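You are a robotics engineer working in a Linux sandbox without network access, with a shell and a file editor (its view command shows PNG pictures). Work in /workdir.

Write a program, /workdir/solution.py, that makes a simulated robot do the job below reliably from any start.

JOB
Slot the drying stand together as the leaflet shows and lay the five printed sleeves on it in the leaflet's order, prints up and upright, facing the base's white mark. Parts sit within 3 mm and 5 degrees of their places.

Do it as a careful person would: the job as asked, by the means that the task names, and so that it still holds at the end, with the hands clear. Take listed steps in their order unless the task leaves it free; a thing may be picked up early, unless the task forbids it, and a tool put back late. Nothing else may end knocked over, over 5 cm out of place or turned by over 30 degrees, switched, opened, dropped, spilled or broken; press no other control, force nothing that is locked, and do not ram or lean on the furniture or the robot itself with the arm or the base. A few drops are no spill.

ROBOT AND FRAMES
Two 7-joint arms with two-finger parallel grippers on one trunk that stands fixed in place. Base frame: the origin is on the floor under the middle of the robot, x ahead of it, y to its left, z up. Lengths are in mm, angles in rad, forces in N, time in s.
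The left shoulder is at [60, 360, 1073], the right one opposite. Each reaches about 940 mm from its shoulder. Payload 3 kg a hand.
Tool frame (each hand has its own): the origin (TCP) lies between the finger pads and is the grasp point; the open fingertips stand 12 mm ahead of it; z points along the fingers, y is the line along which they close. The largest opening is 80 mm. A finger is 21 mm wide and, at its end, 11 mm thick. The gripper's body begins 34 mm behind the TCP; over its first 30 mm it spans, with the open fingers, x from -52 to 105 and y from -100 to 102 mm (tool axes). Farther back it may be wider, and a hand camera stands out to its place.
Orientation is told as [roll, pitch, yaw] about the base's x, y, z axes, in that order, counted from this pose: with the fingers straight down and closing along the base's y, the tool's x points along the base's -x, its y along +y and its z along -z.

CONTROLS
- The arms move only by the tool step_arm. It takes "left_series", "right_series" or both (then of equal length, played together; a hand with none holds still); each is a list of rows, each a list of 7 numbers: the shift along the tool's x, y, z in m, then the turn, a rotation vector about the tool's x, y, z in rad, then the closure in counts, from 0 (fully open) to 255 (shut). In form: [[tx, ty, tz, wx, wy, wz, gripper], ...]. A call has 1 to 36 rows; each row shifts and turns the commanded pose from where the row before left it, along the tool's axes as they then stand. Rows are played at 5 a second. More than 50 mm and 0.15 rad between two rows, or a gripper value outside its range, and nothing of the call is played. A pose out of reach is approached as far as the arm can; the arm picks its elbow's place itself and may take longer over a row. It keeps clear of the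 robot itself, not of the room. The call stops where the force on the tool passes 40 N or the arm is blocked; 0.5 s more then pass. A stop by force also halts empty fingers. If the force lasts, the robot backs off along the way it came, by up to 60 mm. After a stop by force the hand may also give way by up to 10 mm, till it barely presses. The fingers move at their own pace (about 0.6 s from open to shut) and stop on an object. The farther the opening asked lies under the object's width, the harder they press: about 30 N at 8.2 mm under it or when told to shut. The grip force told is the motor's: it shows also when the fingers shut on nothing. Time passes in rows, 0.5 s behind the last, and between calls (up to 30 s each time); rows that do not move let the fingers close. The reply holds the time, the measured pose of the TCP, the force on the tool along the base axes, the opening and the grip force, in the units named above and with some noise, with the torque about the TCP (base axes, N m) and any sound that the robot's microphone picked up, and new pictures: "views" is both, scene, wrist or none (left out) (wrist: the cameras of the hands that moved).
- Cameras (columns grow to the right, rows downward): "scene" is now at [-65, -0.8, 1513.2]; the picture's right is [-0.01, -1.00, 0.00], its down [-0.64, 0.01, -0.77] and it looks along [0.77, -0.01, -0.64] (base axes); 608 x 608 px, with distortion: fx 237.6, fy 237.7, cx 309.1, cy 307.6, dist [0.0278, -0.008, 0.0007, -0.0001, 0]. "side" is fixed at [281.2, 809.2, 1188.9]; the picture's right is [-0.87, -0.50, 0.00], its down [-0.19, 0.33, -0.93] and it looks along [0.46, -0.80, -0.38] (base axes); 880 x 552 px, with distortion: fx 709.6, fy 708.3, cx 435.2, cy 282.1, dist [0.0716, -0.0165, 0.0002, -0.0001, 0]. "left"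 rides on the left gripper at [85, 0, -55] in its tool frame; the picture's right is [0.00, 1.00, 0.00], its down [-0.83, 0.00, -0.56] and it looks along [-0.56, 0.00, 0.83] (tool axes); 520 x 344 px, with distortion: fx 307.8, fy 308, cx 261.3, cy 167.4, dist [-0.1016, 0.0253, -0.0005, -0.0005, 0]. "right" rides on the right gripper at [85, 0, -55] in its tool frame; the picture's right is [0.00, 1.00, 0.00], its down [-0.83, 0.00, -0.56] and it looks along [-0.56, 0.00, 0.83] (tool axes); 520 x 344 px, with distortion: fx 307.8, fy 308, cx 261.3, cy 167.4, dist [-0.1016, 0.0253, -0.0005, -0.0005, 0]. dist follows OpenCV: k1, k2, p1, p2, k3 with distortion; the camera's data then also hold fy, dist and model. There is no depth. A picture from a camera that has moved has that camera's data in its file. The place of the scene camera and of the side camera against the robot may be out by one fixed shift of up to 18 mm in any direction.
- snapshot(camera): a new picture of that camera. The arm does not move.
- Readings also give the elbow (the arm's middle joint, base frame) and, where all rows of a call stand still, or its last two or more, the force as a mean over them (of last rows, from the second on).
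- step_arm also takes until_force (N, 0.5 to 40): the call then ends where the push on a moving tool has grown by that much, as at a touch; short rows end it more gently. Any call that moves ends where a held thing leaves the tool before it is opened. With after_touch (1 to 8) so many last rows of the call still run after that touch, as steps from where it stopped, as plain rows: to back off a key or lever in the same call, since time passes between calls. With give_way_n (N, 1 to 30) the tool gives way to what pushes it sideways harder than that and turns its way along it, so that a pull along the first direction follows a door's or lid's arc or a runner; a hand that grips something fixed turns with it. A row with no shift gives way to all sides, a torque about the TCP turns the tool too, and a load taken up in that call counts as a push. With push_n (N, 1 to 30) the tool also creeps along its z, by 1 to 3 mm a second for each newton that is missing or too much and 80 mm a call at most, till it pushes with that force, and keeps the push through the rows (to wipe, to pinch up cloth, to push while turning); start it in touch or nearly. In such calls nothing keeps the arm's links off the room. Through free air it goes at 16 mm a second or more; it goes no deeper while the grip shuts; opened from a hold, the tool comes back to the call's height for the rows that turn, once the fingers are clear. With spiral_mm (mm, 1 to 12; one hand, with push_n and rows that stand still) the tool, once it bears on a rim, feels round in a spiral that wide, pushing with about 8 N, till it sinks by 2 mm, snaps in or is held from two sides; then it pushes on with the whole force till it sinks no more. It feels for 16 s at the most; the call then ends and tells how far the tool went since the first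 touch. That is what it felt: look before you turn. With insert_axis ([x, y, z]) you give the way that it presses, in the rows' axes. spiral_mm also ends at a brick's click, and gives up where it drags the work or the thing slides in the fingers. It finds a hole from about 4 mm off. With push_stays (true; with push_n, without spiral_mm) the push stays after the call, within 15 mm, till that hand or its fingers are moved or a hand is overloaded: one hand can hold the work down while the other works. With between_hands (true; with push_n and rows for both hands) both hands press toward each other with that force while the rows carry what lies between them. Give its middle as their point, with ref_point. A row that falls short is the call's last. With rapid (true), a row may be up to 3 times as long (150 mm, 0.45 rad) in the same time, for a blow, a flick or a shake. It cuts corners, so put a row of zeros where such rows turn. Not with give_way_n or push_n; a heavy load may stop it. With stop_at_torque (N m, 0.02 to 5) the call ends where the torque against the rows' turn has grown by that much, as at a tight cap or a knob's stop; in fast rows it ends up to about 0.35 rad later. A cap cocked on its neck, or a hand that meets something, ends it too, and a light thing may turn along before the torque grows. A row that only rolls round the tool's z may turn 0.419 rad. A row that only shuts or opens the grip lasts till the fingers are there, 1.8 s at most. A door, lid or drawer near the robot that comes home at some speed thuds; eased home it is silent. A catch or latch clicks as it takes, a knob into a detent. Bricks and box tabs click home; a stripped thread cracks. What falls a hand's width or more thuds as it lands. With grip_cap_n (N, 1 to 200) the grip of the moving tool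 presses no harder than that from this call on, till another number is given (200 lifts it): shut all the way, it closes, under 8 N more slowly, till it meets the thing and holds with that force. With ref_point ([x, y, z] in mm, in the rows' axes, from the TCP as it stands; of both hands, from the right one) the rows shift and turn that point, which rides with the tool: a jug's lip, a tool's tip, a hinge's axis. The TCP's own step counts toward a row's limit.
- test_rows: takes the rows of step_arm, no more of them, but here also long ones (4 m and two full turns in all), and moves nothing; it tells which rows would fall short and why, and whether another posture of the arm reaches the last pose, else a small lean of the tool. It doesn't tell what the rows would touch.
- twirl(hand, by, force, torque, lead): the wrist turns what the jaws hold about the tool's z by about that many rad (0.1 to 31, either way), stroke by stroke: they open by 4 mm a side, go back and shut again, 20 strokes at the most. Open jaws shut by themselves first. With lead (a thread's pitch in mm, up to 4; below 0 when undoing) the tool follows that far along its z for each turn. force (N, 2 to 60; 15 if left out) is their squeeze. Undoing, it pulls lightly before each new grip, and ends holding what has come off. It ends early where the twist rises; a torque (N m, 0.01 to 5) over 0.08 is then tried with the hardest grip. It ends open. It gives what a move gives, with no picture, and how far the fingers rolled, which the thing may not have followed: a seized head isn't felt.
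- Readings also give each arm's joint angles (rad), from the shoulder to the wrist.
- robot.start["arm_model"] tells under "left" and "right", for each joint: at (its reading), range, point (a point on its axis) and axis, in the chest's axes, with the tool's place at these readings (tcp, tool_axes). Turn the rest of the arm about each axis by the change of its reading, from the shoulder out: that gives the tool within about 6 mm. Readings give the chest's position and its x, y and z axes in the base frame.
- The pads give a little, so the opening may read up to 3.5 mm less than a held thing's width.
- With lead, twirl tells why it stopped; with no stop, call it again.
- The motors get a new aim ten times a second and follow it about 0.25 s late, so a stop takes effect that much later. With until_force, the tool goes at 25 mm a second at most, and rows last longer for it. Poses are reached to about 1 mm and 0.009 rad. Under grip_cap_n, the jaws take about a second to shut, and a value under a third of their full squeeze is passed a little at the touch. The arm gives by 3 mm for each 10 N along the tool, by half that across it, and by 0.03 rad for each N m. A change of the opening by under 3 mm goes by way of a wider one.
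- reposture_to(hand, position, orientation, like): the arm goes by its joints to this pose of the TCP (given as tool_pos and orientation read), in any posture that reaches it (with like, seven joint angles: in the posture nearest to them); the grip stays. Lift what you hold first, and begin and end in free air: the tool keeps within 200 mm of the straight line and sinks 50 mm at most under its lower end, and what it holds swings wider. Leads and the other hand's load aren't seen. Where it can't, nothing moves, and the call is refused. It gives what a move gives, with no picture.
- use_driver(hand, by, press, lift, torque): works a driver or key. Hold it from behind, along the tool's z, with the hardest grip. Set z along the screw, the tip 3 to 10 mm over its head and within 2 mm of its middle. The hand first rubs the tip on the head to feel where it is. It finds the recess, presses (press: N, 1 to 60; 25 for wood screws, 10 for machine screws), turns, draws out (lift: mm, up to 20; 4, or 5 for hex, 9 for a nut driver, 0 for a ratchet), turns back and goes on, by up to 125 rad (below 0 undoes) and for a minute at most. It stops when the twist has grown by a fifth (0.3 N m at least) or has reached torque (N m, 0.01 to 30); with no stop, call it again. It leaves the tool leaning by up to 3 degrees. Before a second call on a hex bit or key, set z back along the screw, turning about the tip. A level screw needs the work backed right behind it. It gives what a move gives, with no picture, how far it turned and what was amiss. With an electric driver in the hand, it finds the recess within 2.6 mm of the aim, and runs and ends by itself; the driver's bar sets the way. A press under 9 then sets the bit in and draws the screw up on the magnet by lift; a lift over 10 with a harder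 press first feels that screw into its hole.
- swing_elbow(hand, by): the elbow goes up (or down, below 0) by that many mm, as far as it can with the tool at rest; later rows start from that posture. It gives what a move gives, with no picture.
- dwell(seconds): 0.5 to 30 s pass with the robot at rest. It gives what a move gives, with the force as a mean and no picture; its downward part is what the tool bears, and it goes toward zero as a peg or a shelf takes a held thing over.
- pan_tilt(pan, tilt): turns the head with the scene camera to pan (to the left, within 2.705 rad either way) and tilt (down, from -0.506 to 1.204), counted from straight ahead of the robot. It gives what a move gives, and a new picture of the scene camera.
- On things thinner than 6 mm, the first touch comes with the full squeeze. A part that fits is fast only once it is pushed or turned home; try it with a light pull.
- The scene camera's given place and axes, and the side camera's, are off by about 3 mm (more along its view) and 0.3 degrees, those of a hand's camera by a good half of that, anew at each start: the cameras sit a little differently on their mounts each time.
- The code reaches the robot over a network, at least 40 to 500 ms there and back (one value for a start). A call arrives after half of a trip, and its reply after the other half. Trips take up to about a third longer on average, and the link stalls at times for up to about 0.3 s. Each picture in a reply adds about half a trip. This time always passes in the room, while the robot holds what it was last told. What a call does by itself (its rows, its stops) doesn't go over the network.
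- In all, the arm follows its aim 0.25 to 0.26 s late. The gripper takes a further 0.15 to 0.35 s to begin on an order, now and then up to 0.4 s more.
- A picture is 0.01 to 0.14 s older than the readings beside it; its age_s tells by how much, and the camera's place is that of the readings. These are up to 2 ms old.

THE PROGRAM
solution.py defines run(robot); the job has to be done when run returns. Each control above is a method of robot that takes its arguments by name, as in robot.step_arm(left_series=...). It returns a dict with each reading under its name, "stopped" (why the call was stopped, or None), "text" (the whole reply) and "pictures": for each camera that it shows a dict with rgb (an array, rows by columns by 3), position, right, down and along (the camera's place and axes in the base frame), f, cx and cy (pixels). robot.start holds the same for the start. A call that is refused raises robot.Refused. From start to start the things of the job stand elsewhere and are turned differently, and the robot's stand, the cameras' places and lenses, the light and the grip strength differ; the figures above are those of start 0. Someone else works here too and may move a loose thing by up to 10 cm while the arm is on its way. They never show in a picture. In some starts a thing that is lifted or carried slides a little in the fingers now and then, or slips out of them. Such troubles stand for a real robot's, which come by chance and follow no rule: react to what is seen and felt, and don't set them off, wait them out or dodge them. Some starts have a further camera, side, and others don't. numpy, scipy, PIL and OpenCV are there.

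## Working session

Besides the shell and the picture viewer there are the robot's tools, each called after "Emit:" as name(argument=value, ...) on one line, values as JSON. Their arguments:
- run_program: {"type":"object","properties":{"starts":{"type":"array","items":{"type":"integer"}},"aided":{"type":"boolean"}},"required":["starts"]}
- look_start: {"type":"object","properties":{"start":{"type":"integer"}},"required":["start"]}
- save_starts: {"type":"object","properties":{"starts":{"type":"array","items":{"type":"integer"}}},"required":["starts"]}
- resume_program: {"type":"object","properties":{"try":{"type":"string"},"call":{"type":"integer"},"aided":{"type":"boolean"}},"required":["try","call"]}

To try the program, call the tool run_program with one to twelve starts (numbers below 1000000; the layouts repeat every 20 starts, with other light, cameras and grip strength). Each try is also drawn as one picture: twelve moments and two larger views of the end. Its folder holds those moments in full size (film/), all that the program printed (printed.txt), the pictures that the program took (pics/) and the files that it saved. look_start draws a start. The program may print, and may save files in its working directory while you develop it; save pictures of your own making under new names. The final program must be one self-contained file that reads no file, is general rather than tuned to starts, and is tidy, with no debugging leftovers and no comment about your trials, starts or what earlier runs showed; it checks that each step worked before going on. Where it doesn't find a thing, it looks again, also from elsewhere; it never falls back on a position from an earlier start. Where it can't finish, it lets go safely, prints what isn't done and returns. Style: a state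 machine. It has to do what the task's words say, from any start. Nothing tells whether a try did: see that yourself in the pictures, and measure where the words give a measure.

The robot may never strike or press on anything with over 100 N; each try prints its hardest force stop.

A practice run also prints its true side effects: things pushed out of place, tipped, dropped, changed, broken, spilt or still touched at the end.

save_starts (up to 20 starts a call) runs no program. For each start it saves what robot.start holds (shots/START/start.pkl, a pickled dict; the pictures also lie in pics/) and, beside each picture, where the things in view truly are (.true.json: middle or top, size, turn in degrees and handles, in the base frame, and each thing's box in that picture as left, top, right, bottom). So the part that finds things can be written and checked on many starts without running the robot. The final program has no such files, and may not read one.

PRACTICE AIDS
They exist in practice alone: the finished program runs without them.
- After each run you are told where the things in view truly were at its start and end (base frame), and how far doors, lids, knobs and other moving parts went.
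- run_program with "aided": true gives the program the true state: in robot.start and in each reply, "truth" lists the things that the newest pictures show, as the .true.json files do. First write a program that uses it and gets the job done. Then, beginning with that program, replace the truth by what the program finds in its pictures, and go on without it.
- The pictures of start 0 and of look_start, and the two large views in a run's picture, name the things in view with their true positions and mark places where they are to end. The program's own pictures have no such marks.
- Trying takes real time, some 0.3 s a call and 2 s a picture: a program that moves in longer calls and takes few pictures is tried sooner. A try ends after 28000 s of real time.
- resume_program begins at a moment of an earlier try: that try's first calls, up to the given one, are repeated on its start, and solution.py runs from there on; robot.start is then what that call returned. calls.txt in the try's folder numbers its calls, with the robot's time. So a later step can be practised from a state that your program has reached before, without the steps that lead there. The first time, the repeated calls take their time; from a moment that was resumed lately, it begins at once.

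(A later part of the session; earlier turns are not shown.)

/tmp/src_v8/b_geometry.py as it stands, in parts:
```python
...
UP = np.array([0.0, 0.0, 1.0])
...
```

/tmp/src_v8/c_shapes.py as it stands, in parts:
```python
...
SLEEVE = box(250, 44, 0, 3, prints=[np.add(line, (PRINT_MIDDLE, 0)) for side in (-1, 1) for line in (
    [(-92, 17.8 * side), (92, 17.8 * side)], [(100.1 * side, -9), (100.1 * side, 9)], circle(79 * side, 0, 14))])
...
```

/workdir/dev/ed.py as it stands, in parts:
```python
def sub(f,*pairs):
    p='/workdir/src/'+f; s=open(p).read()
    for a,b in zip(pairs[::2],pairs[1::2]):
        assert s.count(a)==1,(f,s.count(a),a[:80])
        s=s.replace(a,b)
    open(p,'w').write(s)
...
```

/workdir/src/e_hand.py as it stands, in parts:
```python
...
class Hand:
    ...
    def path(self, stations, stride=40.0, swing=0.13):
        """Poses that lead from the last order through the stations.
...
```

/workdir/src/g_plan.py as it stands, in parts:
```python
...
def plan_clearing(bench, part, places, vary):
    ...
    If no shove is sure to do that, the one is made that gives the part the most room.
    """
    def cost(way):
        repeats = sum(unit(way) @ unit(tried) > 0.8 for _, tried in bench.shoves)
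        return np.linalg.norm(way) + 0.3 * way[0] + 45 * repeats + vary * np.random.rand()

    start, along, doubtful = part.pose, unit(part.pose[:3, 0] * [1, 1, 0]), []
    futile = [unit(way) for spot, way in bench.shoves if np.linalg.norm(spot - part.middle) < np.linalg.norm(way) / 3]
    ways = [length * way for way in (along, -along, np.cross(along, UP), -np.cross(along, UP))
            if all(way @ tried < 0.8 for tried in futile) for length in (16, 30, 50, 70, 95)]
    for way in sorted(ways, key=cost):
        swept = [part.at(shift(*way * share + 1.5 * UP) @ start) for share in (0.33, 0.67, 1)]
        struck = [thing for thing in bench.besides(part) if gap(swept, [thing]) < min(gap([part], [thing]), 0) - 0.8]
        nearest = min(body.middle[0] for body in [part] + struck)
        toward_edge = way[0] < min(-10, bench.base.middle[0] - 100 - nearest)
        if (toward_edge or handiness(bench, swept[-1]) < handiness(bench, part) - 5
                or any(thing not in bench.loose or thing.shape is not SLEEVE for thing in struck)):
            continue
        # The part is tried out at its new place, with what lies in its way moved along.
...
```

```bash
cd /workdir; python3 - <<'E'
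import sys; sys.path.insert(0,'dev')
from ed import *
sub('src/g_plan.py','''    ways = [length * way for way in (along, -along, np.cross(along, UP), -np.cross(along, UP))
            if all(way @ tried < 0.8 for tried in futile) for length in (16, 30, 50, 70, 95)]
''','''    ways = [length * way for way in (along, -along, np.cross(along, UP), -np.cross(along, UP))
            if all(way @ tried < 0.8 for tried in futile) for length in [16] * (part.shape is SLEEVE) + [30, 50, 70, 95]]
''')
E
awk 'length>120' src/*.py | grep -v dbg | grep -v debug | head; grep -v "best_fit\|truth\|NEW" runs/041_start164/log.txt | grep -n -i "setback\|shove\|sought\|DROP\|FLIP" | head -60; ls runs/041_start164 | grep seek; cat dev/ed.py dev/dv.py
```

```text
                    if h + '_elbow' in r and abs(r[h + '_elbow'][1]) > s.wide + 10: s.wide = abs(r[h + '_elbow'][1]); s.say('  ELBOW', h, r[h + '_elbow'])
    BACK = (); backed = []; true = []; seen = {}; wide = 400; fresh = False; rng = None; DROP = 0.2; MOVE = 0.0; moved = None; dropped = None
        if s.rng is None: s.rng = np.random.default_rng(int(abs(s.robot.start['left_tool_pos'][0] * 10 + s.robot.start['right_force'][0] * 1000))); s.dropped = set(); s.first = s.rng.integers(0, 4)
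        s.dropped.add(n); at = int(s.rng.integers(0, min(len(rows) - 2, 4 if s.rng.random() < 0.75 else 99))); s.say('INJECT', s.job.part.name, at, len(rows))
        if s.flipped is None: s.frng = np.random.default_rng(int(abs(s.robot.start['left_tool_pos'][0] * 10 + s.robot.start['right_force'][0] * 1000))); s.flipped = set(); s.ffirst = s.frng.integers(7, 11)
        g = next(g for g in (OVERTURN @ shift(x, 0, 4.5) @ turn('z', f) @ FINGERS_DOWN for f in (0, np.pi)) if taker.reaches(part.pose @ g))
        taker.fly([t @ shift(z=-140)]); taker.move(t @ shift(z=-30)); taker.settle(t @ shift(z=-25), 1.0); taker.feel(t, 5)
            side = r.choice([-1, -1, -1, 0, 1, 1]); c = b.base.middle + [r.uniform(-60, 60), side * r.uniform(230, 330), 0]; c[2] = 850 if side == 0 else 800
            if b.roomy(taker, t, c) and leeway(taker, t) > 10 and gap(gripper(t, 60) + [part.at(t @ taker.hold)], b.besides(part)) > 5: break
        if s.moved is None: s.mrng = np.random.default_rng(int(abs(s.robot.start['left_tool_pos'][0] * 10 + s.robot.start['right_force'][0] * 1000))); s.moved = set()
118:   SETBACK carry: the bearer has left the fingers
135:   sought bearer (673.5,234.3,779.4|137.2,83.5) 0.84 1077
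343:   SETBACK carry: the guard has left the fingers
360:   sought guard (676.9,474.8,754.5|-179.6,24.7) 0.93 1236
365:SHOVE guard call=267 t=444.4 wall=451
366:   shove left guard [-78.   -0.6  -0. ] (833.8,487.7,801.4|90.4,180.0) False
367:   SETBACK shove: the guard has to be moved
388:   sought guard (675.7,474.9,754.6|-179.6,24.9) 0.94 1097
393:SHOVE guard call=289 t=504.4 wall=535
394:   shove left guard [78.   0.5  0. ] (518.5,485.6,801.1|90.4,180.0) False
395:   SETBACK shove: the guard has to be moved
415:   sought guard (677.4,474.8,754.9|-179.6,25.3) 0.9 994
420:   SETBACK plan: the guard cannot be taken to its place
427:   SETBACK plan: the guard cannot be taken to its place
434:   SETBACK plan: the guard cannot be taken to its place
441:   SETBACK plan: the guard cannot be taken to its place
448:   SETBACK plan: the guard cannot be taken to its place
455:   SETBACK plan: the guard cannot be taken to its place
462:   SETBACK plan: the guard cannot be taken to its place
469:   SETBACK plan: the guard cannot be taken to its place
476:   SETBACK plan: the guard cannot be taken to its place
d0115_seek.jpg
d0115_seek.pkl
d0266_seek.jpg
d0266_seek.pkl
d0288_seek.jpg
d0288_seek.pkl
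d0310_seek.jpg
d0310_seek.pkl
def sub(f,*pairs):
    p='/workdir/src/'+f; s=open(p).read()
    for a,b in zip(pairs[::2],pairs[1::2]):
        assert s.count(a)==1,(f,s.count(a),a[:80])
        s=s.replace(a,b)
    open(p,'w').write(s)
def between(f,a,b,new):
    p='/workdir/src/'+f; s=open(p).read()
    assert s.count(a)==1,(f,s.count(a),a); i=s.index(a); j=s.index(b,i+len(a)) if b else len(s)
    open(p,'w').write(s[:i]+new+s[j:])
import sys, json, pickle, glob, os
from PIL import Image
src=''.join(open(f).read() for f in sorted(glob.glob('/workdir/src/[a-z]_*.py')))
exec(compile(src,'core','exec'))
np.set_printoptions(suppress=True,linewidth=200,precision=3)
def loadpic(path):
    path=path.replace('.png','').replace('.json','')
    d=json.load(open(path+'.json')); d['rgb']=np.array(Image.open(path+'.png').convert('RGB')); return d
def overlay(view,bodies,others=(),scale=2,rot=True):
    im=cv2.resize((255*(view.rgb/255)**0.8).astype(np.uint8),None,fx=scale,fy=scale,interpolation=cv2.INTER_CUBIC)
    for b in bodies:
        idx,tr=visible_edges(view,b,list(bodies)+list(others))
        if not len(idx): continue
        px,n=edge_pixels(view,b,idx); off,st=nearest_edges(view,px,n,2)
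        for p,o,s,t in zip(px,off,st,tr):
            c=(0,255,0) if abs(o)<0.9 and s>view.faint else (255,0,0) if s>view.faint else (0,80,255)
            cv2.circle(im,tuple(np.round(((p+.5)*scale-.5)*8).astype(int)),9 if t>.5 else 4,c,-1,cv2.LINE_AA,3)
    return np.ascontiguousarray(im[::-1,::-1]) if rot and view.size[0]==520 else im
def sheet(ims,cols,out='/workdir/dev/m.png'):
    h=max(i.shape[0] for i in ims);w=max(i.shape[1] for i in ims)
    M=np.zeros((h*((len(ims)+cols-1)//cols),w*cols,3),np.uint8)
    for k,i in enumerate(ims): M[(k//cols)*h:(k//cols)*h+i.shape[0],(k%cols)*w:(k%cols)*w+i.shape[1]]=i
    Image.fromarray(M).save(out)

R0=np.diag([-1.,1,-1]); _a=np.arctan2(0.5633,0.8263)
CAM=pose(np.array([[0,1,0],[-np.cos(_a),0,-np.sin(_a)],[-np.sin(_a),0,np.cos(_a)]]).T,[85,0,-55])
def toolpose(r,h): return pose(Rotation.from_euler('xyz',r[h+'_orientation']).as_matrix()@R0,r[h+'_tool_pos'])
def calib(s):
    D=pickle.load(open(f'/workdir/runs/007_start{s}/calib.pkl','rb')); T=D['truth']; V={}
    t=[t for t in T if t['name']=='stand base'][0]
    base=Body('base',BASE,shift(*t['centre'][:2],767)@turn('z',np.radians(t['yaw'])))
    M={h:Mount() for h in('left','right','scene')}; dd={'left':[],'right':[]}
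    for e in D['log']:
        h=e['cam']
        if h=='scene': V['scene']=[View(e['pic'],M[h])]; continue
        tool=toolpose(e['read'],h); v=View(e['pic'],M[h],gripper(tool,e['read'][h+'_opening'])[:2]); V.setdefault(e['tag'],[]).append(v); n=tool@CAM
        dd[h].append(np.r_[v.told[:3,3]-n[:3,3],Rotation.from_matrix(v.told[:3,:3]@n[:3,:3].T).as_rotvec()])
    for h in dd: M[h].bias=from_twist(np.mean(dd[h],0))
    fit(V['base'],{base:[10,10,10,0,0,0.1]},mounts=[M['left'],M['right']],reaches=(8,6,4,3,2,2))
    return V,base,T
def truths(s):
    T={}
    for f in glob.glob(f'/workdir/shots/{s}/pics/*.true.json'):
        d=json.load(open(f)); d=d if isinstance(d,list) else d.get('things',d)
        for t in d: T[(t['name'],tuple(t['centre']))]=t
    return list(T.values())
def ps(P): return f"({P[0,3]:.1f},{P[1,3]:.1f},{P[2,3]:.1f},{np.degrees(heading(P)):.1f})"

class FakeRobot:
    Refused=KeyError
    def __init__(s,r): s.start=r
    def test_rows(s,**k): return {'text':'every row is in reach'}
def restore(path):
    D=pickle.load(open(path,'rb')); b=Bench(FakeRobot(D['readings'])); b.park=lambda h:None
    SH=dict(SLATS,finger=FINGER,palm=PALM,wrist=WRIST,box=HAND_BOX,camera=HAND_CAMERA)
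    B=lambda L:[Body(n,SH.get(n,SLEEVE),p) for n,p in L]
    b.base.pose=D['base']; b.leaflet=Body('leaflet',LEAFLET,D['leaflet']); b.fixed=B(D['fixed']); b.loose=B(D['loose'])
    part=None
    if D['part']: part=next((p for p in b.loose if np.allclose(p.pose,D['part'][1])),B([D['part']])[0])
    for h,(bias,seat,hold,span,width,load) in zip(b.hands,D['hands']):
        h.mount.bias,h.mount.seat,h.hold,h.span,h.width=bias,seat,hold,span,width; h.load=part if load else None
    views=[View(dict(p,rgb=cv2.imdecode(png,1)),b.hands[m].mount,B(bl)) for p,png,m,bl in D['pics']]
    debug.true=D['truth']; debug.save=lambda tag,im:Image.fromarray(im).save('/workdir/dev/m.png')
    return b,views,part,DTraceback (most recent call last):
  File "<stdin>", line 3, in <module>
  File "/workdir/dev/ed.py", line 2, in sub
    p='/workdir/src/'+f; s=open(p).read()
                           ~~~~^^^
FileNotFoundError: [Errno 2] No such file or directory: '/workdir/src/src/g_plan.py'
```

```bash
cd /workdir; python3 - <<'E'
import sys; sys.path.insert(0,'dev')
from ed import *
sub('g_plan.py','''    ways = [length * way for way in (along, -along, np.cross(along, UP), -np.cross(along, UP))
            if all(way @ tried < 0.8 for tried in futile) for length in (16, 30, 50, 70, 95)]
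''','''    lengths = [16] * (part.shape is SLEEVE) + [30, 50, 70, 95]
    ways = [length * way for way in (along, -along, np.cross(along, UP), -np.cross(along, UP))
            if all(way @ tried < 0.8 for tried in futile) for length in lengths]
''')
E
cat /tmp/t162.py; cat /tmp/t162b.py; cat src/z_debug.py
```

```text
import sys,time
sys.path.insert(0,'dev')
from dv import *
for n in sys.argv[1:]:
    b,views,part,D=restore(f'runs/039_start175/d0{n}_seek.pkl')
    debug.f=open('/tmp/dbg.txt','w')
    part=b.pick_out(views,part,D['spot'])
    pl=sleeve_places(['blue','red','purple','green','orange'])[0]
    print(n,debug.ps(part.pose))
    for h in b.hands:
        t=time.time()
        G=list(itertools.islice(takings(b,h,part,grips(part,overturned=True),0),60))
        print(h.name,len(G),[(g.tool[0,3].round(),g.tool[2,3].round(1),round(g.tool[0,0],2)) for g in G[:30]])
        P=list(itertools.islice(passes(b,h,part,[pl],0),3)); print('  passes',[(p.grip.tool[:3,3].round(),) for p in P],time.time()-t)
import sys,time,collections
sys.path.insert(0,'dev')
from dv import *
for n in sys.argv[1:]:
    b,views,part,D=restore(f'runs/039_start175/d0{n}_seek.pkl')
    debug.f=open('/tmp/dbg.txt','w')
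    part=b.pick_out(views,part,D['spot'])
    print(n,debug.ps(part.pose))
    for h in b.hands:
        C=collections.Counter(); G=grips(part,overturned=True); mf=may_fit(b,part,G)
        for g,m in zip(G,mf):
            t=part.pose@g.tool; sol=gripper(t,g.width)
            lowest=[s.points[:,2].min()-b.table for s in sol]
            why=('mayfit' if not m else 'slack' if h.slack(t)<=0 else 'leeway' if leeway(h,t)<=0 else 'low' if min(lowest[:2])<=-2 or min(lowest[2:])<=22 else 'gap' if gap(sol,b.besides(part))<=1.2 else 'reach' if not h.reaches(t) else 'roomy' if not b.roomy(h,t,t[:3,3]) else 'ok')
            C[why]+=1
            if why in('reach','slack') and C[why]<3: print('   ',why,g.tool[:3,3].round(),round(h.spin(t),2),round(h.slack(t)),h.posture(t)[0])
        print(h.name,len(G),dict(C))


class Debug:
    def __init__(s): s.f = None; s.n = 0; s.last = {}; s.job = None; s.calls = 0
    def begin(s, robot):
        import time
        s.f = open('log.txt', 'w', buffering=1); s.robot = robot; s.t0 = time.time(); s.last = robot.start
        np.set_printoptions(suppress=True, linewidth=250, precision=3, legacy='1.25')
        for name in ('step_arm', 'snapshot', 'test_rows', 'pan_tilt', 'dwell', 'reposture_to', 'swing_elbow'):
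            def wrapped(f=getattr(robot, name), name=name, **k):
                if name == 'step_arm': s.sabotage(k)
                r = f(**k); s.calls += 1
                for h in ('left', 'right'):
                    if h + '_elbow' in r and abs(r[h + '_elbow'][1]) > s.wide + 10: s.wide = abs(r[h + '_elbow'][1]); s.say('  ELBOW', h, r[h + '_elbow'])
                if 'truth' in r and r['truth']: s.note(r['truth'])
                if name == 'step_arm': s.last = r
                if name == 'test_rows' and 'every row' not in r['text']: s.say('test_rows', r['text'][:200])
                return r
            setattr(robot, name, wrapped)
    BACK = (); backed = []; true = []; seen = {}; wide = 400; fresh = False; rng = None; DROP = 0.2; MOVE = 0.0; moved = None; dropped = None
    def sabotage(s, k):
        if not s.DROP or s.now is not State.CARRY or not s.fresh: return
        if s.rng is None: s.rng = np.random.default_rng(int(abs(s.robot.start['left_tool_pos'][0] * 10 + s.robot.start['right_force'][0] * 1000))); s.dropped = set(); s.first = s.rng.integers(0, 4)
        hand = s.job.route.hand; rows = k.get(hand.name + '_series'); n = len(s.job.bench.fixed)
        if not rows or len(rows) < 5: return
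        s.fresh = False
        if n < s.first or n in s.dropped or (s.dropped and s.rng.random() > s.DROP): return
        s.dropped.add(n); at = int(s.rng.integers(0, min(len(rows) - 2, 4 if s.rng.random() < 0.75 else 99))); s.say('INJECT', s.job.part.name, at, len(rows))
        rows += [[0.] * 6 + rows[0][6:] for _ in range(6)]
        for row in rows[at:at + 3]: row[6] = max(int((80 - hand.opening - 5) * 255 / 80), 0)
        del rows[at + 7:]
    FLIP = 0.1; flipped = None
    def flip(s, job):
        b, part, hand = job.bench, job.part, job.route.hand
        if not s.FLIP or part.shape is not SLEEVE or job.route.place is None: return
        if s.flipped is None: s.frng = np.random.default_rng(int(abs(s.robot.start['left_tool_pos'][0] * 10 + s.robot.start['right_force'][0] * 1000))); s.flipped = set(); s.ffirst = s.frng.integers(7, 11)
        n = len(b.fixed); r = s.frng
        if n < s.ffirst or n in s.flipped: return
        first = not s.flipped; s.flipped.add(n)
        if not first and r.random() > s.FLIP: return
        taker = b.other(hand); s.say('INJECT flip', part.name)
        offer = next(offers(b, hand, part, job.route.grip._replace(held=inverse(hand.hold))))
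        b.travel(hand, offer @ inverse(hand.hold))
        x = inverse(hand.hold)[0, 3]; x += -40 if x > 5 else 40
        g = next(g for g in (OVERTURN @ shift(x, 0, 4.5) @ turn('z', f) @ FINGERS_DOWN for f in (0, np.pi)) if taker.reaches(part.pose @ g))
        t = part.pose @ g; taker.width = 58
        taker.fly([t @ shift(z=-140)]); taker.move(t @ shift(z=-30)); taker.settle(t @ shift(z=-25), 1.0); taker.feel(t, 5)
        taker.grasp(part, Grip(0, g, g, 44., 58, 10))
        hand.release(hand.opening + 12); hand.move(hand.aim @ shift(z=-30), hand.aim @ shift(z=-130), stride=15)
        for _ in range(200):
            side = r.choice([-1, -1, -1, 0, 1, 1]); c = b.base.middle + [r.uniform(-60, 60), side * r.uniform(230, 330), 0]; c[2] = 850 if side == 0 else 800
            t = shift(*c) @ turn('z', r.uniform(-3, 3)) @ FINGERS_DOWN
            if b.roomy(taker, t, c) and leeway(taker, t) > 10 and gap(gripper(t, 60) + [part.at(t @ taker.hold)], b.besides(part)) > 5: break
        b.travel(taker, t); taker.release(60); taker.move(raised(t, 60))
        part.pose = part.pose @ OVERTURN @ shift(*r.normal(0, 25, 2))
        job.lose(part)
        raise Setback('injected flip')
    def mover(s, job, state):
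        if s.moved is None: s.mrng = np.random.default_rng(int(abs(s.robot.start['left_tool_pos'][0] * 10 + s.robot.start['right_force'][0] * 1000))); s.moved = set()
        b = job.bench; n = len(b.fixed); r = s.mrng
        if (n, state) in s.moved: return
        s.moved.add((n, state))
        if r.random() > s.MOVE * (1 if state is State.PICK else 0.3): return
        a = r.uniform(0, 7); d = r.uniform(15, 100); c = job.part.middle if state is State.PICK else b.base.middle
        M = shift(d * np.cos(a), d * np.sin(a)) @ shift(*c) @ turn('z', r.uniform(-0.3, 0.3)) @ shift(*-c)
        if state is State.CARRY: kind = 'stand'; b.move_stand(M @ b.base.pose)
        else:
            kind = r.choice(['one', 'all'])
            for p in b.loose:
                if p is job.part or (kind == 'all' and (p.shape is SLEEVE) == (job.part.shape is SLEEVE)): p.pose = M @ p.pose
        s.say('MOVER', kind, job.part.name, round(d), round(np.degrees(a)), round(np.degrees(heading(M))))
    def dump(s, tag, views, part=None, spot=None):
        if not s.f: return
        import pickle
        b = s.job.bench; P = lambda bodies: [(x.name, x.pose) for x in bodies]
        pics = [({k: v for k, v in w.picture.items() if k != 'rgb'}, cv2.imencode('.png', np.uint8(w.picture['rgb']))[1], [h.mount for h in b.hands].index(w.mount), P(w.blockers)) for w in views]
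        pickle.dump(dict(pics=pics, readings={k: v for k, v in b.hands[0].readings.items() if k != 'pictures'}, base=b.base.pose, leaflet=b.leaflet.pose, fixed=P(b.fixed), loose=P(b.loose),
                         hands=[(h.mount.bias, h.mount.seat, h.hold, h.span, h.width, h.load is not None) for h in b.hands], part=part and (part.name, part.pose), spot=spot, truth=s.true), open(f'd{s.calls:04d}_{tag}.pkl', 'wb'))
    def note(s, truth):
        s.true = truth
        for t in truth:
            old = s.seen.setdefault(t['name'], [])
            if old and s.calls > 40 and min(np.linalg.norm(np.array(t['centre']) - c) for c in old) > 2.5: s.say('  NEW', s.calls, t['name'], t['centre'], t.get('yaw'), t.get('tilt'))
            old.append(np.array(t['centre']))
    def say(s, *a):
        if s.f: print('  ', *a, file=s.f)
        else: print('  ', *a)
    def ps(s, P): return f"({P[0,3]:.1f},{P[1,3]:.1f},{P[2,3]:.1f}|{np.degrees(heading(P)):.1f},{np.degrees(np.arccos(np.clip(P[2,2],-1,1))):.1f})"
    def tw(s, P): t = to_twist(P); return f"[{t[0]:.2f} {t[1]:.2f} {t[2]:.2f}|{np.degrees(t[3]):.2f} {np.degrees(t[4]):.2f} {np.degrees(t[5]):.2f}]"
    def state(s, job, state):
        import time
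        s.job = job; s.now = state
        if state is State.CARRY: s.fresh = True
        if s.BACK and state is State.ALIGN and job.route.place and len(job.bench.fixed) in s.BACK and len(job.bench.fixed) not in s.backed:
            s.backed.append(len(job.bench.fixed)); job.route = job.route._replace(grip=job.route.grip._replace(held=job.route.grip.held @ turn('y', 0.3))); s.say('FORCED BACK')
        if s.MOVE and state in (State.PICK, State.CARRY): s.mover(job, state)
        print(f"{state.name} {job.step[0].name if job.step else ''} call={s.calls} t={s.last['t']} wall={time.time()-s.t0:.0f}", file=s.f)
    def played(s, hand, poses, options, reply):
        T = hand.tool; e = T[:3, 3] - poses[-1][:3, 3]; r = np.degrees(Rotation.from_matrix(T[:3, :3] @ poses[-1][:3, :3].T).as_rotvec())
        s.say(f"  #{s.calls} {hand.name} n={len(poses)-1} to {poses[-1][:3,3].round(1)} err {e.round(1)} {r.round(2)} F{reply[hand.name+'_force']} open {hand.opening} g{reply[hand.name+'_gripper_force']}", options or '', reply['stopped'] or '', reply['text'][:330].split('\n')[0] if 'push_n' in options else '', reply.get('sound') or '')
    verbose = False
    def edge(s, edge, scores, poses):
        if s.verbose and len(scores): s.say('edge', edge.round().tolist(), len(scores), round(scores.max(), 2), s.ps(poses[scores.argmax()]))
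    def truth(s, tag, body):
        c = body.middle
        near = sorted(s.true, key=lambda t: np.linalg.norm(np.array(t['centre']) - c))[:1]
        for t in near: s.say('truth', tag, t['name'], t['centre'], t['yaw'], t.get('tilt'), 'mine', c.round(1), s.ps(body.pose))
    def save(s, tag, im):
        s.n += 1
        cv2.imwrite(f'd{s.calls:04d}_{tag}.jpg', im[..., ::-1], [cv2.IMWRITE_JPEG_QUALITY, 88])
    def page(s, page, score, order):
        s.say('page', score, order); s.save('page', cv2.resize(page.clip(0, 255).astype(np.uint8), None, fx=3, fy=3))
    def show(s, tag, views, bodies, others=()):
        ims = []; scale = 1.5
        for view in views:
            im = cv2.resize((255 * (view.rgb / 255) ** 0.8).astype(np.uint8), None, fx=scale, fy=scale, interpolation=cv2.INTER_CUBIC)
            for b in bodies:
                idx, tr = visible_edges(view, b, [o for o in list(bodies) + list(others) if o.shape is not b.shape or apart(o.pose, b.pose)[0] > 8])
                if not len(idx): continue
                px, n = edge_pixels(view, b, idx); off, st = nearest_edges(view, px, n, 2)
                for p, o, q, t in zip(px, off, st, tr):
                    c = (0, 255, 0) if abs(o) < 0.9 and q > view.faint else (255, 0, 0) if q > view.faint else (0, 80, 255)
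                    cv2.circle(im, tuple(int(v) for v in np.round(((p + .5) * scale - .5) * 8)), 9 if t > .5 else 4, c, -1, cv2.LINE_AA, 3)
            ims.append(im[::-1, ::-1] if view.size[0] == 520 else im)
        if ims:
            if len(ims) > 2: ims += [ims[0] * 0] * (len(ims) % 2); s.save(tag, np.vstack([np.hstack(ims[i:i + 2]) for i in range(0, len(ims), 2)]))
            else: s.save(tag, np.hstack(ims))


debug = Debug()
```

View /workdir/runs/041_start164/d0266_seek.jpg

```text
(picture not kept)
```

```bash
cd /workdir; grep -v "best_fit\|truth\|NEW" runs/041_start164/log.txt | sed -n '336,420p' | cut -c1-260; cat src/c_shapes.py
```

```text
     #246 left n=1 to [676.1 476.4 819.8] err [ 0.5 -0.6 -0.4] [-0.14  0.11 -0.08] F[-0.4, -1.0, -0.3] open 14.6 g0.2    
     #247 left n=9 to [676.1 476.2 793.8] err [-0.2  0.2 -0.1] [-0.14  0.23 -0.08] F[-0.2, -0.5, 0.6] open 14.6 g0.0 {'until_force': 5}   
     #248 left n=3 to [676.  476.3 793.7] err [-0.1  0.  -0.1] [-0.08 -0.5  -0.05] F[-1.3, 0.6, 1.3] open 9.1 g20.9    
     #249 left n=4 to [676.  476.3 818.7] err [-0.  -0.7  0.2] [-0.08 -0.39 -0.05] F[-0.5, 0.6, -0.9] open 9.1 g21.2    
CARRY guard call=249 t=423.6 wall=383
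   INJECT guard 0 11
     #250 left n=11 to [665.4 236.1 879. ] err [  4.  102.5  25. ] [ 0.18 -0.17 -1.  ] F[0.1, 0.3, -0.7] open 0.0 g16.3    
   SETBACK carry: the guard has left the fingers
RECOVER guard call=250 t=425.6 wall=385
     #251 left n=3 to [669.4 338.6 904. ] err [ 0.1 -0.3  0.2] [-0.06 -0.06 -0.11] F[1.0, -0.1, 0.2] open 6.0 g0.2    
     #252 left n=4 to [669.3 338.5 939. ] err [-0.6  0.1  0.1] [-0.06 -0.06 -0.11] F[0.1, -0.2, -0.4] open 6.0 g0.0    
     #253 right n=3 to [ 319.6 -380.2 1078.5] err [ 0.4 -0.3 -0.1] [-0.23  0.17  0.06] F[-0.2, 0.3, 0.1] open 80.0 g0.0    
CHOOSE guard call=253 t=429.8 wall=387
FIND guard call=253 t=429.8 wall=387
     #255 left n=4 to [ 597.4  414.  1004.6] err [ 0.5  0.4 -1.5] [-0.51 -0.01 -0.05] F[0.9, -0.2, -0.8] open 79.5 g0.1    
     #256 left n=1 to [ 597.9  414.4 1003.1] err [0.  0.4 0.5] [ 0.1   0.13 -0.01] F[-0.6, -0.7, -1.1] open 79.5 g0.0    
     #258 left n=8 to [ 617.   479.8 1013.4] err [-0.6 -0.5  2. ] [0.51 0.1  0.03] F[0.6, -0.2, 0.5] open 79.5 g0.1    
     #259 left n=1 to [ 616.4  479.3 1015.4] err [-0.2  0.1 -0.3] [0.08 0.08 0.17] F[-0.7, -0.8, -0.4] open 79.5 g0.0    
     #261 left n=15 to [ 628.8  361.2 1013.6] err [ 0.9 -0.1  0.1] [0.03 0.24 0.01] F[0.5, 0.1, 0.0] open 79.5 g0.0    
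     #262 left n=1 to [ 629.7  353.3 1013.4] err [ 0.  -0.   0.2] [ 0.07 -0.25  0.02] F[0.0, 0.9, -0.2] open 79.5 g0.1    
     #263 left n=1 to [ 629.7  353.3 1013.5] err [-0.1  0.2  0. ] [ 0.06 -0.21 -0.1 ] F[0.8, -1.0, -0.4] open 79.5 g0.1    
     #265 left n=11 to [ 662.5  420.5 1066.3] err [-1.5  0.2  0.4] [-0.2  -0.1  -0.02] F[-0.5, -0.4, 0.5] open 79.5 g0.1    
     #266 left n=1 to [ 661.   420.7 1066.7] err [ 0.2  0.2 -0.5] [-0.01  0.11  0.17] F[-0.2, 0.0, -1.0] open 79.5 g0.0    
   stand (671.3,103.1,767.2|-87.6,0.0) 0.87
   sought guard (676.9,474.8,754.5|-179.6,24.7) 0.93 1236
   refit guard [0.07 -0.80 0.44|-0.70 -0.01 0.02] 0.91
   gone []
CHOOSE guard call=266 t=444.4 wall=414
PLAN guard call=266 t=444.4 wall=414
SHOVE guard call=267 t=444.4 wall=451
   shove left guard [-78.   -0.6  -0. ] (833.8,487.7,801.4|90.4,180.0) False
   SETBACK shove: the guard has to be moved
     #268 left n=15 to [805.  476.5 950.4] err [ 0.3 -0.1  0.1] [-0.26  0.01  0.03] F[-0.3, -0.9, 0.2] open 0.1 g14.2    
     ELBOW left [370.3, 418.0, 1147.0]
     #269 left n=6 to [833.8 487.7 836.4] err [ 0.   1.4 -1.2] [0.29 0.   0.26] F[-0.6, 1.3, -0.2] open 0.1 g14.9    
     #270 left n=1 to [833.8 487.7 826.4] err [-0.1  0.4  1.5] [-0.17 -0.   -0.2 ] F[0.6, 0.2, 0.7] open 0.1 g14.8    
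     #271 left n=1 to [833.8 487.7 826.4] err [ 0.1  0.  -0.1] [-0.17 -0.   -0.2 ] F[0.1, -0.6, -0.6] open 0.1 g14.5    
     #272 left n=9 to [833.8 487.7 801.4] err [ 0.4 -0.9 -0.3] [-0.17 -0.   -0.2 ] F[-0.6, 0.4, -0.1] open 0.1 g14.5 {'until_force': 3}   
     #273 left n=16 to [755.9 486.7 801.3] err [70.8 -0.3  0.1] [-0.1  -0.   -0.12] F[0.6, 0.2, -0.2] open 0.1 g15.1 {'until_force': 4} stopped in row 3 (left hand): the force on the tool changed by as much as was asked; the commanded pose now lies on the row'
     #274 left n=1 to [830.7 486.4 801.4] err [-0.2  0.3 -0.6] [0. 0. 0.] F[-0.2, 0.7, -0.5] open 0.1 g14.8    
     #275 left n=4 to [830.7 486.4 836.4] err [ 0.1  0.6 -0.8] [0. 0. 0.] F[0.3, -0.3, -0.8] open 0.1 g15.4    
FIND guard call=275 t=487.7 wall=460
     #277 left n=15 to [697.4 449.7 970.3] err [-0.3 -0.9 -0.4] [ 0.23 -0.29  0.2 ] F[0.2, -0.4, 0.6] open 79.7 g0.0    
     #278 left n=12 to [ 564.1  412.6 1013.4] err [ 1.1 -0.4  0.6] [-0.19  0.22 -0.04] F[0.3, 0.4, -0.6] open 79.7 g0.1    
     #279 left n=1 to [ 565.2  412.2 1014. ] err [0.  0.1 0.1] [ 0. -0. -0.] F[0.3, -0.7, 0.3] open 79.7 g0.0    
     #281 left n=11 to [ 587.9  483.4 1066.3] err [-1.1 -0.5  0.6] [ 0.13 -0.11 -0.13] F[0.0, -0.4, 0.8] open 79.7 g0.1    
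     #282 left n=1 to [ 586.8  482.9 1066.9] err [ 0.9  0.6 -0.6] [0.02 0.12 0.21] F[0.0, -0.2, -0.8] open 79.7 g0.1    
     #284 left n=6 to [462.8 454.2 972.3] err [-0.1 -0.5  0.6] [-0.06  0.25  0.37] F[0.4, -0.2, -0.3] open 79.7 g0.1    
     #285 left n=1 to [462.7 453.7 972.9] err [-0.2  0.2 -0.1] [ 0. -0. -0.] F[0.2, 0.9, 0.1] open 79.7 g0.2    
     #287 left n=5 to [443.8 528.9 993.5] err [ 0.   1.1 -0.5] [-0.13 -0.06 -0.33] F[-0.4, 0.2, -0.8] open 79.7 g0.1    
     #288 left n=1 to [443.8 530.  993. ] err [ 0.2 -0.1  0.1] [0.02 0.06 0.11] F[-0.1, 0.1, 0.4] open 79.7 g0.1    
   stand (671.3,103.3,767.2|-87.7,0.0) 0.79
   sought guard (675.7,474.9,754.6|-179.6,24.9) 0.94 1097
   refit guard [0.09 0.89 0.16|0.75 -0.03 -0.01] 0.88
   gone []
CHOOSE guard call=288 t=504.4 wall=485
PLAN guard call=288 t=504.4 wall=485
SHOVE guard call=289 t=504.4 wall=535
   shove left guard [78.   0.5  0. ] (518.5,485.6,801.1|90.4,180.0) False
   SETBACK shove: the guard has to be moved
     #290 left n=15 to [518.5 485.6 866.4] err [ 1.3  0.6 -0.3] [ 0.   -0.11  0.22] F[0.2, 0.2, 0.7] open 0.4 g16.4    
     #291 left n=1 to [518.5 485.6 836.1] err [ 0.1 -0.8 -0.1] [ 0.12 -0.11  0.22] F[0.8, -0.6, 1.2] open 0.4 g16.8    
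     #292 left n=1 to [518.5 485.6 826.1] err [ 0.1 -0.2 -0.3] [ 0.12 -0.11 -0.29] F[0.1, -0.2, -0.1] open 0.4 g16.0    
     #293 left n=9 to [518.5 485.6 801.1] err [-0.7  0.5  0.1] [ 0.12 -0.11 -0.29] F[0.5, -0.2, 1.0] open 0.4 g17.1 {'until_force': 3}   
     #294 left n=16 to [596.2 486.4 801.1] err [-71.1  -0.5  -0.1] [-0.05  0.05 -0.06] F[0.1, -0.5, 0.5] open 0.4 g16.3 {'until_force': 4} stopped in row 3 (left hand): the force on the tool changed by as much as was asked; the commanded pose now lies on the r
     #295 left n=1 to [521.1 485.9 801. ] err [-0.3  0.3 -0.1] [0. 0. 0.] F[0.4, 0.3, -0.1] open 0.4 g16.7    
     #296 left n=4 to [521.1 485.9 836. ] err [-0.4  0.2  0.2] [0. 0. 0.] F[0.7, 0.4, -0.5] open 0.4 g16.1    
FIND guard call=296 t=544.5 wall=542
     #298 left n=15 to [588.2 469.1 959. ] err [ 1.2 -0.4  0.3] [0.17 0.14 0.01] F[1.1, 0.1, 0.4] open 79.9 g0.1    
     #299 left n=5 to [616.2 462.1 972.3] err [-1.2  0.1  0.2] [-0.25  0.09  0.17] F[0.7, -0.5, 0.6] open 79.9 g0.1    
     #300 left n=1 to [615.6 462.1 972.4] err [-0.8  0.2 -0.1] [-0.07  0.06 -0.14] F[0.3, -0.8, -0.2] open 79.9 g0.1    
     #302 left n=5 to [600.8 537.6 993.5] err [-0.  -0.4 -0.1] [ 0.03  0.08 -0.13] F[-0.1, 0.8, 0.4] open 79.9 g0.1    
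     #303 left n=1 to [600.8 537.2 993.4] err [0.  0.3 0. ] [0.12 0.02 0.25] F[0.0, -0.5, 0.0] open 79.9 g0.1    
     #305 left n=9 to [628.6 386.  993.5] err [ 0.3  0.8 -0.6] [ 0.46 -0.12  0.21] F[-0.3, -0.4, 0.0] open 79.9 g0.0    
     #306 left n=1 to [628.9 386.8 992.9] err [-0.1 -0.2  0. ] [-0.16  0.02 -0.19] F[0.5, -0.2, 1.0] open 79.9 g0.1    
     #308 left n=15 to [ 712.2  474.2 1009.4] err [-0.7  0.2  0.1] [-0.59  0.2  -0.13] F[-0.4, -0.1, 0.3] open 79.9 g0.0    
     #309 left n=6 to [ 745.5  509.1 1016. ] err [ 0.5 -1.1 -0.3] [-0.04 -0.42 -0.21] F[0.4, -0.1, 0.7] open 79.9 g0.1    
     #310 left n=1 to [ 745.9  508.2 1015.8] err [-0.1  0.1 -0.1] [-0.01 -0.08  0.13] F[-0.4, -0.3, 0.1] open 79.9 g0.1    
   stand (671.1,103.5,767.2|-87.7,0.0) 0.84
   sought guard (677.4,474.8,754.9|-179.6,25.3) 0.9 994
   refit guard [0.39 -0.52 0.27|-0.39 0.00 -0.04] 0.84
   gone []
CHOOSE guard call=310 t=563.0 wall=570
PLAN guard call=310 t=563.0 wall=570
   SETBACK plan: the guard cannot be taken to its place
# ---------------------------------------------------------------------------- solid models

class Shape:
    """A counter-clockwise outline in the x-z plane, drawn out along y, with lines printed on top."""

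    CELL, BORDER = 0.5, 40.0

    def __init__(self, outline, width, prints=(), spacing=3.0):
        outline = np.array(outline, float)
        self.low = np.array([outline[:, 0].min(), -width / 2, outline[:, 1].min()])
        self.high = np.array([outline[:, 0].max(), width / 2, outline[:, 1].max()])
        self.middle, self.radius = (self.low + self.high) / 2, np.linalg.norm(self.high - self.low) / 2
        self._sample_edges(outline, width, prints, spacing)
        self._map_distances(outline)

    def _sample_edges(self, outline, width, prints, spacing):
        """Points on all edges, each with its two faces' normals and the spans of those faces."""
        corners = np.insert(outline, 1, 0.0, axis=1)
        runs = np.roll(corners, -1, axis=0) - corners
        normals = unit(np.cross(runs, [0.0, 1.0, 0.0])) * -1
        across = np.array([0.0, 1.0, 0.0])
        depth = min(20.0, self.high[2] - self.low[2])
        edges = []
        for i, (corner, run, normal) in enumerate(zip(corners, runs, normals)):
            for side in (-across, across):
                edges.append((corner + side * width / 2, run, normal, side, -side * width, -normal * depth))
            edges.append((corner - across * width / 2, across * width, normal, normals[i - 1], run, -runs[i - 1]))
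        for line in prints:
            line = np.insert(np.array(line, float), 2, self.high[2], axis=1)
            for start, run in zip(line[:-1], np.diff(line, axis=0)):
                span = 20 * unit(np.cross(run, UP))
                edges.append((start, run, UP, UP, span, -span))
        rows = []
        for index, (start, run, *faces) in enumerate(edges):
            count = int(np.linalg.norm(run) / spacing + 0.3)
            rows += [np.r_[index, start + run * (k + 0.5) / count, unit(run), np.ravel(faces)] for k in range(count)]
        rows = np.array(rows)
        self.edge = rows[:, 0].astype(int)
        self.points, self.tangents = rows[:, 1:4], rows[:, 4:7]
        self.normals, self.spans = rows[:, 7:13].reshape(-1, 2, 3), rows[:, 13:19].reshape(-1, 2, 3)

    def section(self, x, breadth):
        """The bottom and the top of the outline over a stretch along it."""
        first, last = np.round((x + np.array([-breadth, breadth]) / 2 - self.origin[0]) / self.CELL).astype(int)
        return self.origin[1] + self.CELL * np.flatnonzero(self.distances[:, first:last].min(axis=1) <= 0)[[0, -1]]

    def _map_distances(self, outline):
        self.origin = self.low[::2] - self.BORDER
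        size = ((self.high[::2] + self.BORDER - self.origin) / self.CELL).astype(int) + 1
        inside = np.zeros(size[::-1], np.uint8)
        cv2.fillPoly(inside, [np.round((outline - self.origin) / self.CELL).astype(np.int32)], 1)
        outer, inner = (cv2.distanceTransform(mask, cv2.DIST_L2, 5) for mask in (1 - inside, inside))
        self.distances = (outer - np.maximum(inner - 1, 0)) * self.CELL

    def distance(self, points):
        """Signed distance of points in the shape's frame from its surface."""
        cell = np.round((points[..., ::2] - self.origin) / self.CELL).astype(int)
        rows, columns = self.distances.shape
        mapped = np.clip(cell, 0, (columns - 1, rows - 1))
        flat = self.distances[mapped[..., 1], mapped[..., 0]] + self.CELL * np.abs(cell - mapped).max(axis=-1)
        side = np.abs(points[..., 1]) - self.high[1]
        return np.where((flat > 0) & (side > 0), np.hypot(flat, side), np.maximum(flat, side))

    def hides(self, eye, points, margin):
        """Which lines of sight from the eye to the points pass the shape nearer than the margin."""
        runs = eye - points
        runs = np.where(np.abs(runs) < 1e-6, 1e-6, runs)
        first, second = (self.low - margin - points) / runs, (self.high + margin - points) / runs
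        enter = np.maximum(np.minimum(first, second).max(axis=1), 0.0)
        leave = np.minimum(np.maximum(first, second).min(axis=1), 1.0)
        hidden = enter < leave
        if hidden.any():
            along = enter[hidden, None] + (leave - enter)[hidden, None] * np.linspace(0.02, 0.98, 20)
            probes = points[hidden, None] + along[..., None] * runs[hidden, None]
            hidden[hidden] = self.distance(probes).min(axis=1) < margin
        return hidden


def box(length, width, bottom, top, **options):
    half = length / 2
    return Shape([(-half, bottom), (half, bottom), (half, top), (-half, top)], width, **options)


def rectangle(x, y, length, width):
    corners = ((-1, -1), (1, -1), (1, 1), (-1, 1), (-1, -1))
    return [(x + i * length / 2, y + j * width / 2) for i, j in corners]


def circle(x, y, radius):
    return [(x + radius * np.cos(a), y + radius * np.sin(a)) for a in np.linspace(0, 2 * np.pi, 25)]


def notches(places, level, depth):
    """Outline points of chamfered notches, cut upward (depth > 0) or downward from an edge."""
    way = np.sign(depth)
    profile = ((-7.1, 0), (-5.1, 2 * way), (-5.1, depth), (5.1, depth), (5.1, 2 * way), (7.1, 0))
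    return [(x + way * along, level + up) for x in places for along, up in profile]


SLAT_THICKNESS = 9.0
SLOTS = (100.0, 0.0, -100.0)
TAB_DEPTH = 11.5
VALLEYS = 84.7 - 50.0 * np.arange(5)
VALLEY_HEIGHT = 33.5
SLOPE = np.radians(30)
BASE_HEIGHT = 27.0
MARK = (0.0, -125.0, 90.0, 14.0)

BASE = box(296, 270, -BASE_HEIGHT, 0, prints=[rectangle(0, y, 121.0, 10.0) for y in SLOTS] + [rectangle(*MARK)])
BEARER = Shape([(-148, TAB_DEPTH), (-60, TAB_DEPTH), (-60, 1.5), (-58.5, 0), (58.5, 0), (60, 1.5), (60, TAB_DEPTH),
                (148, TAB_DEPTH), (148, 47.5), *notches((133, 70, -70, -133), 47.5, -16), (-148, 47.5)], SLAT_THICKNESS)
RAIL = Shape([(-135, 0), *notches(SLOTS[::-1], 0, 12), (135, 0), (135, 55.5), (122.8, 55.5),
              *[point for x in VALLEYS[:-1] for point in ((x, VALLEY_HEIGHT), (x - 12.5, VALLEY_HEIGHT + 21.65))],
              (VALLEYS[-1], VALLEY_HEIGHT), (-121.8, 44.7), (-135, 44.7)], SLAT_THICKNESS)
GUARD = Shape([(-135, 0), *notches(SLOTS[::-1], 0, 12), (135, 0), (135, 48), (127, 56), (-127, 56), (-135, 48)],
              SLAT_THICKNESS)
PRINT_MIDDLE = 8.0
SLEEVE = box(250, 44, 0, 3, prints=[np.add(line, (PRINT_MIDDLE, 0)) for side in (-1, 1) for line in (
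    [(-92, 17.8 * side), (92, 17.8 * side)], [(100.1 * side, -9), (100.1 * side, 9)], circle(79 * side, 0, 14))])
OVERTURN = shift(z=SLEEVE.high[2]) @ turn("x", np.pi)
PANEL = (126.0, -105.5, 76.0, 70.0)
LEAFLET = box(420, 300, -3, 0, spacing=8, prints=[rectangle(*PANEL)] + [[(-200, y), (200, y)] for y in (119, 31.5, -56)]
              + [[(x, -56), (x, 119)] for x in (-100.5, 0, 100.5)])
LEAFLET_LEAN = np.radians(62)


class Body:
    """A shape at a pose."""

    def __init__(self, name, shape, place):
        self.name, self.shape, self.pose = name, shape, place

    @property
    def middle(self):
        return apply(self.pose, self.shape.middle)

    @property
    def points(self):
        return apply(self.pose, self.shape.points)

    def at(self, place):
        return Body(self.name, self.shape, place)

    def distance(self, points):
        return self.shape.distance(apply(inverse(self.pose), points))

    def hides(self, eye, points, margin):
        back = inverse(self.pose)
        return self.shape.hides(apply(back, eye), apply(back, points), margin)


class Cluster:
    """The shape of bodies that move as one, in the frame of the first."""

    def __init__(self, bodies):
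        self.members = [body.at(inverse(bodies[0].pose) @ body.pose) for body in bodies]
        self.points = np.vstack([member.points for member in self.members])
        self.tangents, self.normals, self.spans = (
            np.concatenate([getattr(member.shape, name) @ member.pose[:3, :3].T for member in self.members])
            for name in ("tangents", "normals", "spans"))

    def hides(self, eye, points, margin):
        return np.any([member.hides(eye, points, margin) for member in self.members], axis=0)


FINGER = Shape([(0, 12), (0, -36), (32, -36), (32, -32), (11, 12)], 21)
BUMP = Shape([(0, 16), (0, 11), (11, 11), (11, 16)], 21)
PALM = Shape([(-24, -34), (-32, -64), (-32, -104), (32, -104), (32, -64), (24, -34)], 204, spacing=8)
WRIST = box(100, 100, -290, -104, spacing=8)
HAND_BOX = box(26, 30, -80, -34, spacing=8)
HAND_CAMERA = box(36, 30, -84, -46, spacing=8)


def gripper(tool, opening):
    """The solids of a hand at a tool pose; the hand's own camera comes last."""
    fingers = [Body("finger", FINGER, tool @ turn("z", side * np.pi / 2) @ shift(opening / 2)) for side in (-1, 1)]
    return fingers + [Body("palm", PALM, tool), Body("wrist", WRIST, tool), Body("box", HAND_BOX, tool @ shift(-40)),
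                      Body("camera", HAND_CAMERA, tool @ shift(88))]


def gap(bodies, others):
    """The least distance between two groups of bodies."""
    pairs = [(a, b) for a in bodies for b in others
             if a.distance(b.middle) < b.shape.radius + 30 and b.distance(a.middle) < a.shape.radius + 30]
    return min([30.0] + [min(a.distance(b.points).min(), b.distance(a.points).min()) for a, b in pairs])
```

```bash
cd /workdir; grep -v "best_fit\|truth\|NEW" runs/041_start160/log.txt | grep -i "setback\|shove \|sought\|INJECT\|until_force': 4\|push_n" | cut -c1-210 | sed -n '1,70p'; ls runs/041_start160 | grep "seek.jpg"
```

```text
   INJECT bearer 3 6
   SETBACK carry: the bearer has left the fingers
   sought bearer (743.5,110.7,766.3|177.7,0.5) 0.91 1225
   INJECT bearer 1 13
   SETBACK carry: the bearer has left the fingers
   sought bearer (763.3,270.6,757.3|0.1,52.7) 0.9 676
SHOVE bearer call=153 t=278.9 wall=284
   shove left bearer [  0. -16.   0.] (763.3,289.5,789.7|135.1,180.0) True
   SETBACK shove: the bearer has to be moved
     #157 left n=6 to [764.  272.9 799.5] err [-0.4 -0.  -9.6] [ 0.  0. -0.] F[0.3, -0.5, 0.5] open 0.2 g30.5 {'push_n': 4, 'insert_axis': [-0.0019999986666668114, -1.7396454894699473e-19, 0.9999980000006667]} 
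   sought bearer (763.4,270.4,757.2|0.1,52.8) 0.89 1062
SHOVE bearer call=172 t=320.8 wall=329
   shove left bearer [-58.   -0.1   0. ] (843.1,264.8,769.2|90.1,180.0) False
   SETBACK shove: the bearer has to be moved
     #177 left n=12 to [785.1 264.7 769.6] err [39.6  0.1 -0.1] [ 0.   -0.1   0.01] F[0.5, -0.4, 0.3] open 0.0 g31.0 {'until_force': 4} stopped in row 6 (left hand): the force on the tool changed by as much as 
   sought bearer (753.2,270.7,757.3|179.8,52.7) 0.92 1132
SHOVE bearer call=194 t=371.4 wall=372
   shove left bearer [ -0. -16.   0.] (753.2,289.5,789.7|134.8,180.0) True
   SETBACK shove: the bearer has to be moved
     #198 left n=6 to [753.4 273.2 799.5] err [-0.9 -0.4 -9.6] [0. 0. 0.] F[0.8, 0.0, 0.3] open 0.0 g30.5 {'push_n': 4, 'insert_axis': [0.0019999986666670556, 5.2921581839331166e-20, 0.9999980000006667]}  t: 39
   sought bearer (753.2,270.7,757.2|179.8,52.8) 0.89 1045
SHOVE bearer call=214 t=421.3 wall=416
   shove left bearer [24.  -0.1 -0. ] (579.2,290.2,777.1|134.8,180.0) False
   SETBACK shove: the bearer has to be moved
     #218 left n=5 to [603.3 290.3 776.8] err [-0.3  0.1 -0.3] [ 0.07 -0.07  0.08] F[-1.2, -0.1, 0.7] open 0.0 g31.3 {'until_force': 4}   
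   sought bearer (774.1,270.5,757.3|179.8,52.5) 0.89 1044
SHOVE bearer call=235 t=467.8 wall=466
   shove left bearer [ -0.1 -16.    0. ] (774.2,289.3,789.7|134.8,180.0) True
   SETBACK shove: the bearer has to be moved
     #240 left n=6 to [774.3 273.1 799.7] err [ 0.2 -0.  -9.8] [ 0.  0. -0.] F[0.0, 0.0, 0.4] open 0.1 g29.1 {'push_n': 4, 'insert_axis': [-0.003999989333341745, 0.0049999391669127095, 0.9999795001367082]}  t: 
   sought bearer (774.3,270.5,757.1|179.8,52.7) 0.91 1116
SHOVE bearer call=255 t=509.1 wall=510
   shove left bearer [24.  -0.1 -0. ] (600.3,290.0,777.2|89.8,180.0) False
   SETBACK shove: the bearer has to be moved
     #259 left n=5 to [624.5 289.6 777.3] err [ 0.3 -0.2  0.1] [-0.17  0.1  -0.07] F[0.3, 0.2, -0.2] open 0.3 g31.0 {'until_force': 4}   
   sought bearer (794.1,270.5,757.0|179.9,52.4) 0.9 1160
SHOVE bearer call=276 t=553.8 wall=576
   shove left bearer [ -0.1 -50.    0. ] (794.1,289.3,789.5|134.9,180.0) True
   SETBACK shove: the bearer has to be moved
     #281 left n=17 to [793.8 239.4 800.1] err [  0.7   0.2 -28.6] [ 0.  0. -0.] F[-0.3, 0.0, -0.3] open 0.0 g31.4 {'push_n': 4, 'insert_axis': [-0.001999998666666811, 0.003999981333365867, 0.9999900000273333]}
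   sought bearer (794.1,270.5,757.1|-0.1,52.6) 0.9 1122
SHOVE bearer call=297 t=606.8 wall=629
   shove left bearer [-16.   0.  -0.] (794.1,289.3,789.5|134.9,180.0) True
   SETBACK shove: the bearer has to be moved
     #301 left n=6 to [778.4 289.3 800.1] err [ 1.4 -0.1 -0.9] [-0.   -0.32 -0.06] F[4.0, -2.7, 1.6] open 0.0 g31.4 {'push_n': 4, 'insert_axis': [-0.001999998666666811, 9.183455541684214e-20, 0.9999980000006666
   sought bearer (793.4,270.4,756.8|179.8,52.5) 0.91 1111
SHOVE bearer call=317 t=650.0 wall=675
   shove left bearer [24.  -0.1  0. ] (619.5,289.8,776.7|89.8,180.0) False
   SETBACK shove: the bearer has to be moved
     #322 left n=5 to [643.1 289.6 777. ] err [ 0.1 -0.4  0.4] [ 0.1 -0.  -0. ] F[0.0, 0.0, -0.3] open 0.1 g30.6 {'until_force': 4}   
   sought bearer (812.4,270.3,757.0|179.8,52.5) 0.91 1148
SHOVE bearer call=339 t=695.9 wall=746
   shove left bearer [ -0.1 -30.    0. ] (812.5,289.2,789.4|134.8,180.0) True
   SETBACK shove: the bearer has to be moved
     #343 left n=11 to [810.8 259.6 800.1] err [  0.3   0.2 -17.8] [ 0.  0. -0.] F[-0.4, 0.2, 0.2] open 0.0 g31.1 {'push_n': 4, 'insert_axis': [1.2239611244831505e-16, 0.0029999955000020247, 0.9999955000033749]
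   sought bearer (812.5,270.3,756.9|179.8,52.6) 0.91 1060
SHOVE bearer call=358 t=741.9 wall=814
   shove left bearer [-95.    0.3   0. ] (812.6,289.2,789.4|134.8,180.0) True
   SETBACK shove: the bearer has to be moved
     #362 left n=32 to [717.7 289.8 799.9] err [-0.5  0.2 -8.6] [0.   0.16 0.  ] F[0.6, 0.1, -0.4] open 0.0 g27.6 {'push_n': 4, 'insert_axis': [-0.004999979166692585, -0.0019999736667356827, 0.999985500051708]}
   sought bearer (790.3,259.1,762.8|-0.2,90.0) 0.89 780
d0081_seek.jpg
d0152_seek.jpg
d0171_seek.jpg
d0193_seek.jpg
d0213_seek.jpg
d0234_seek.jpg
d0254_seek.jpg
d0275_seek.jpg
d0296_seek.jpg
d0316_seek.jpg
d0338_seek.jpg
d0357_seek.jpg
d0376_seek.jpg
```

View /workdir/runs/041_start160/d0152_seek.jpg

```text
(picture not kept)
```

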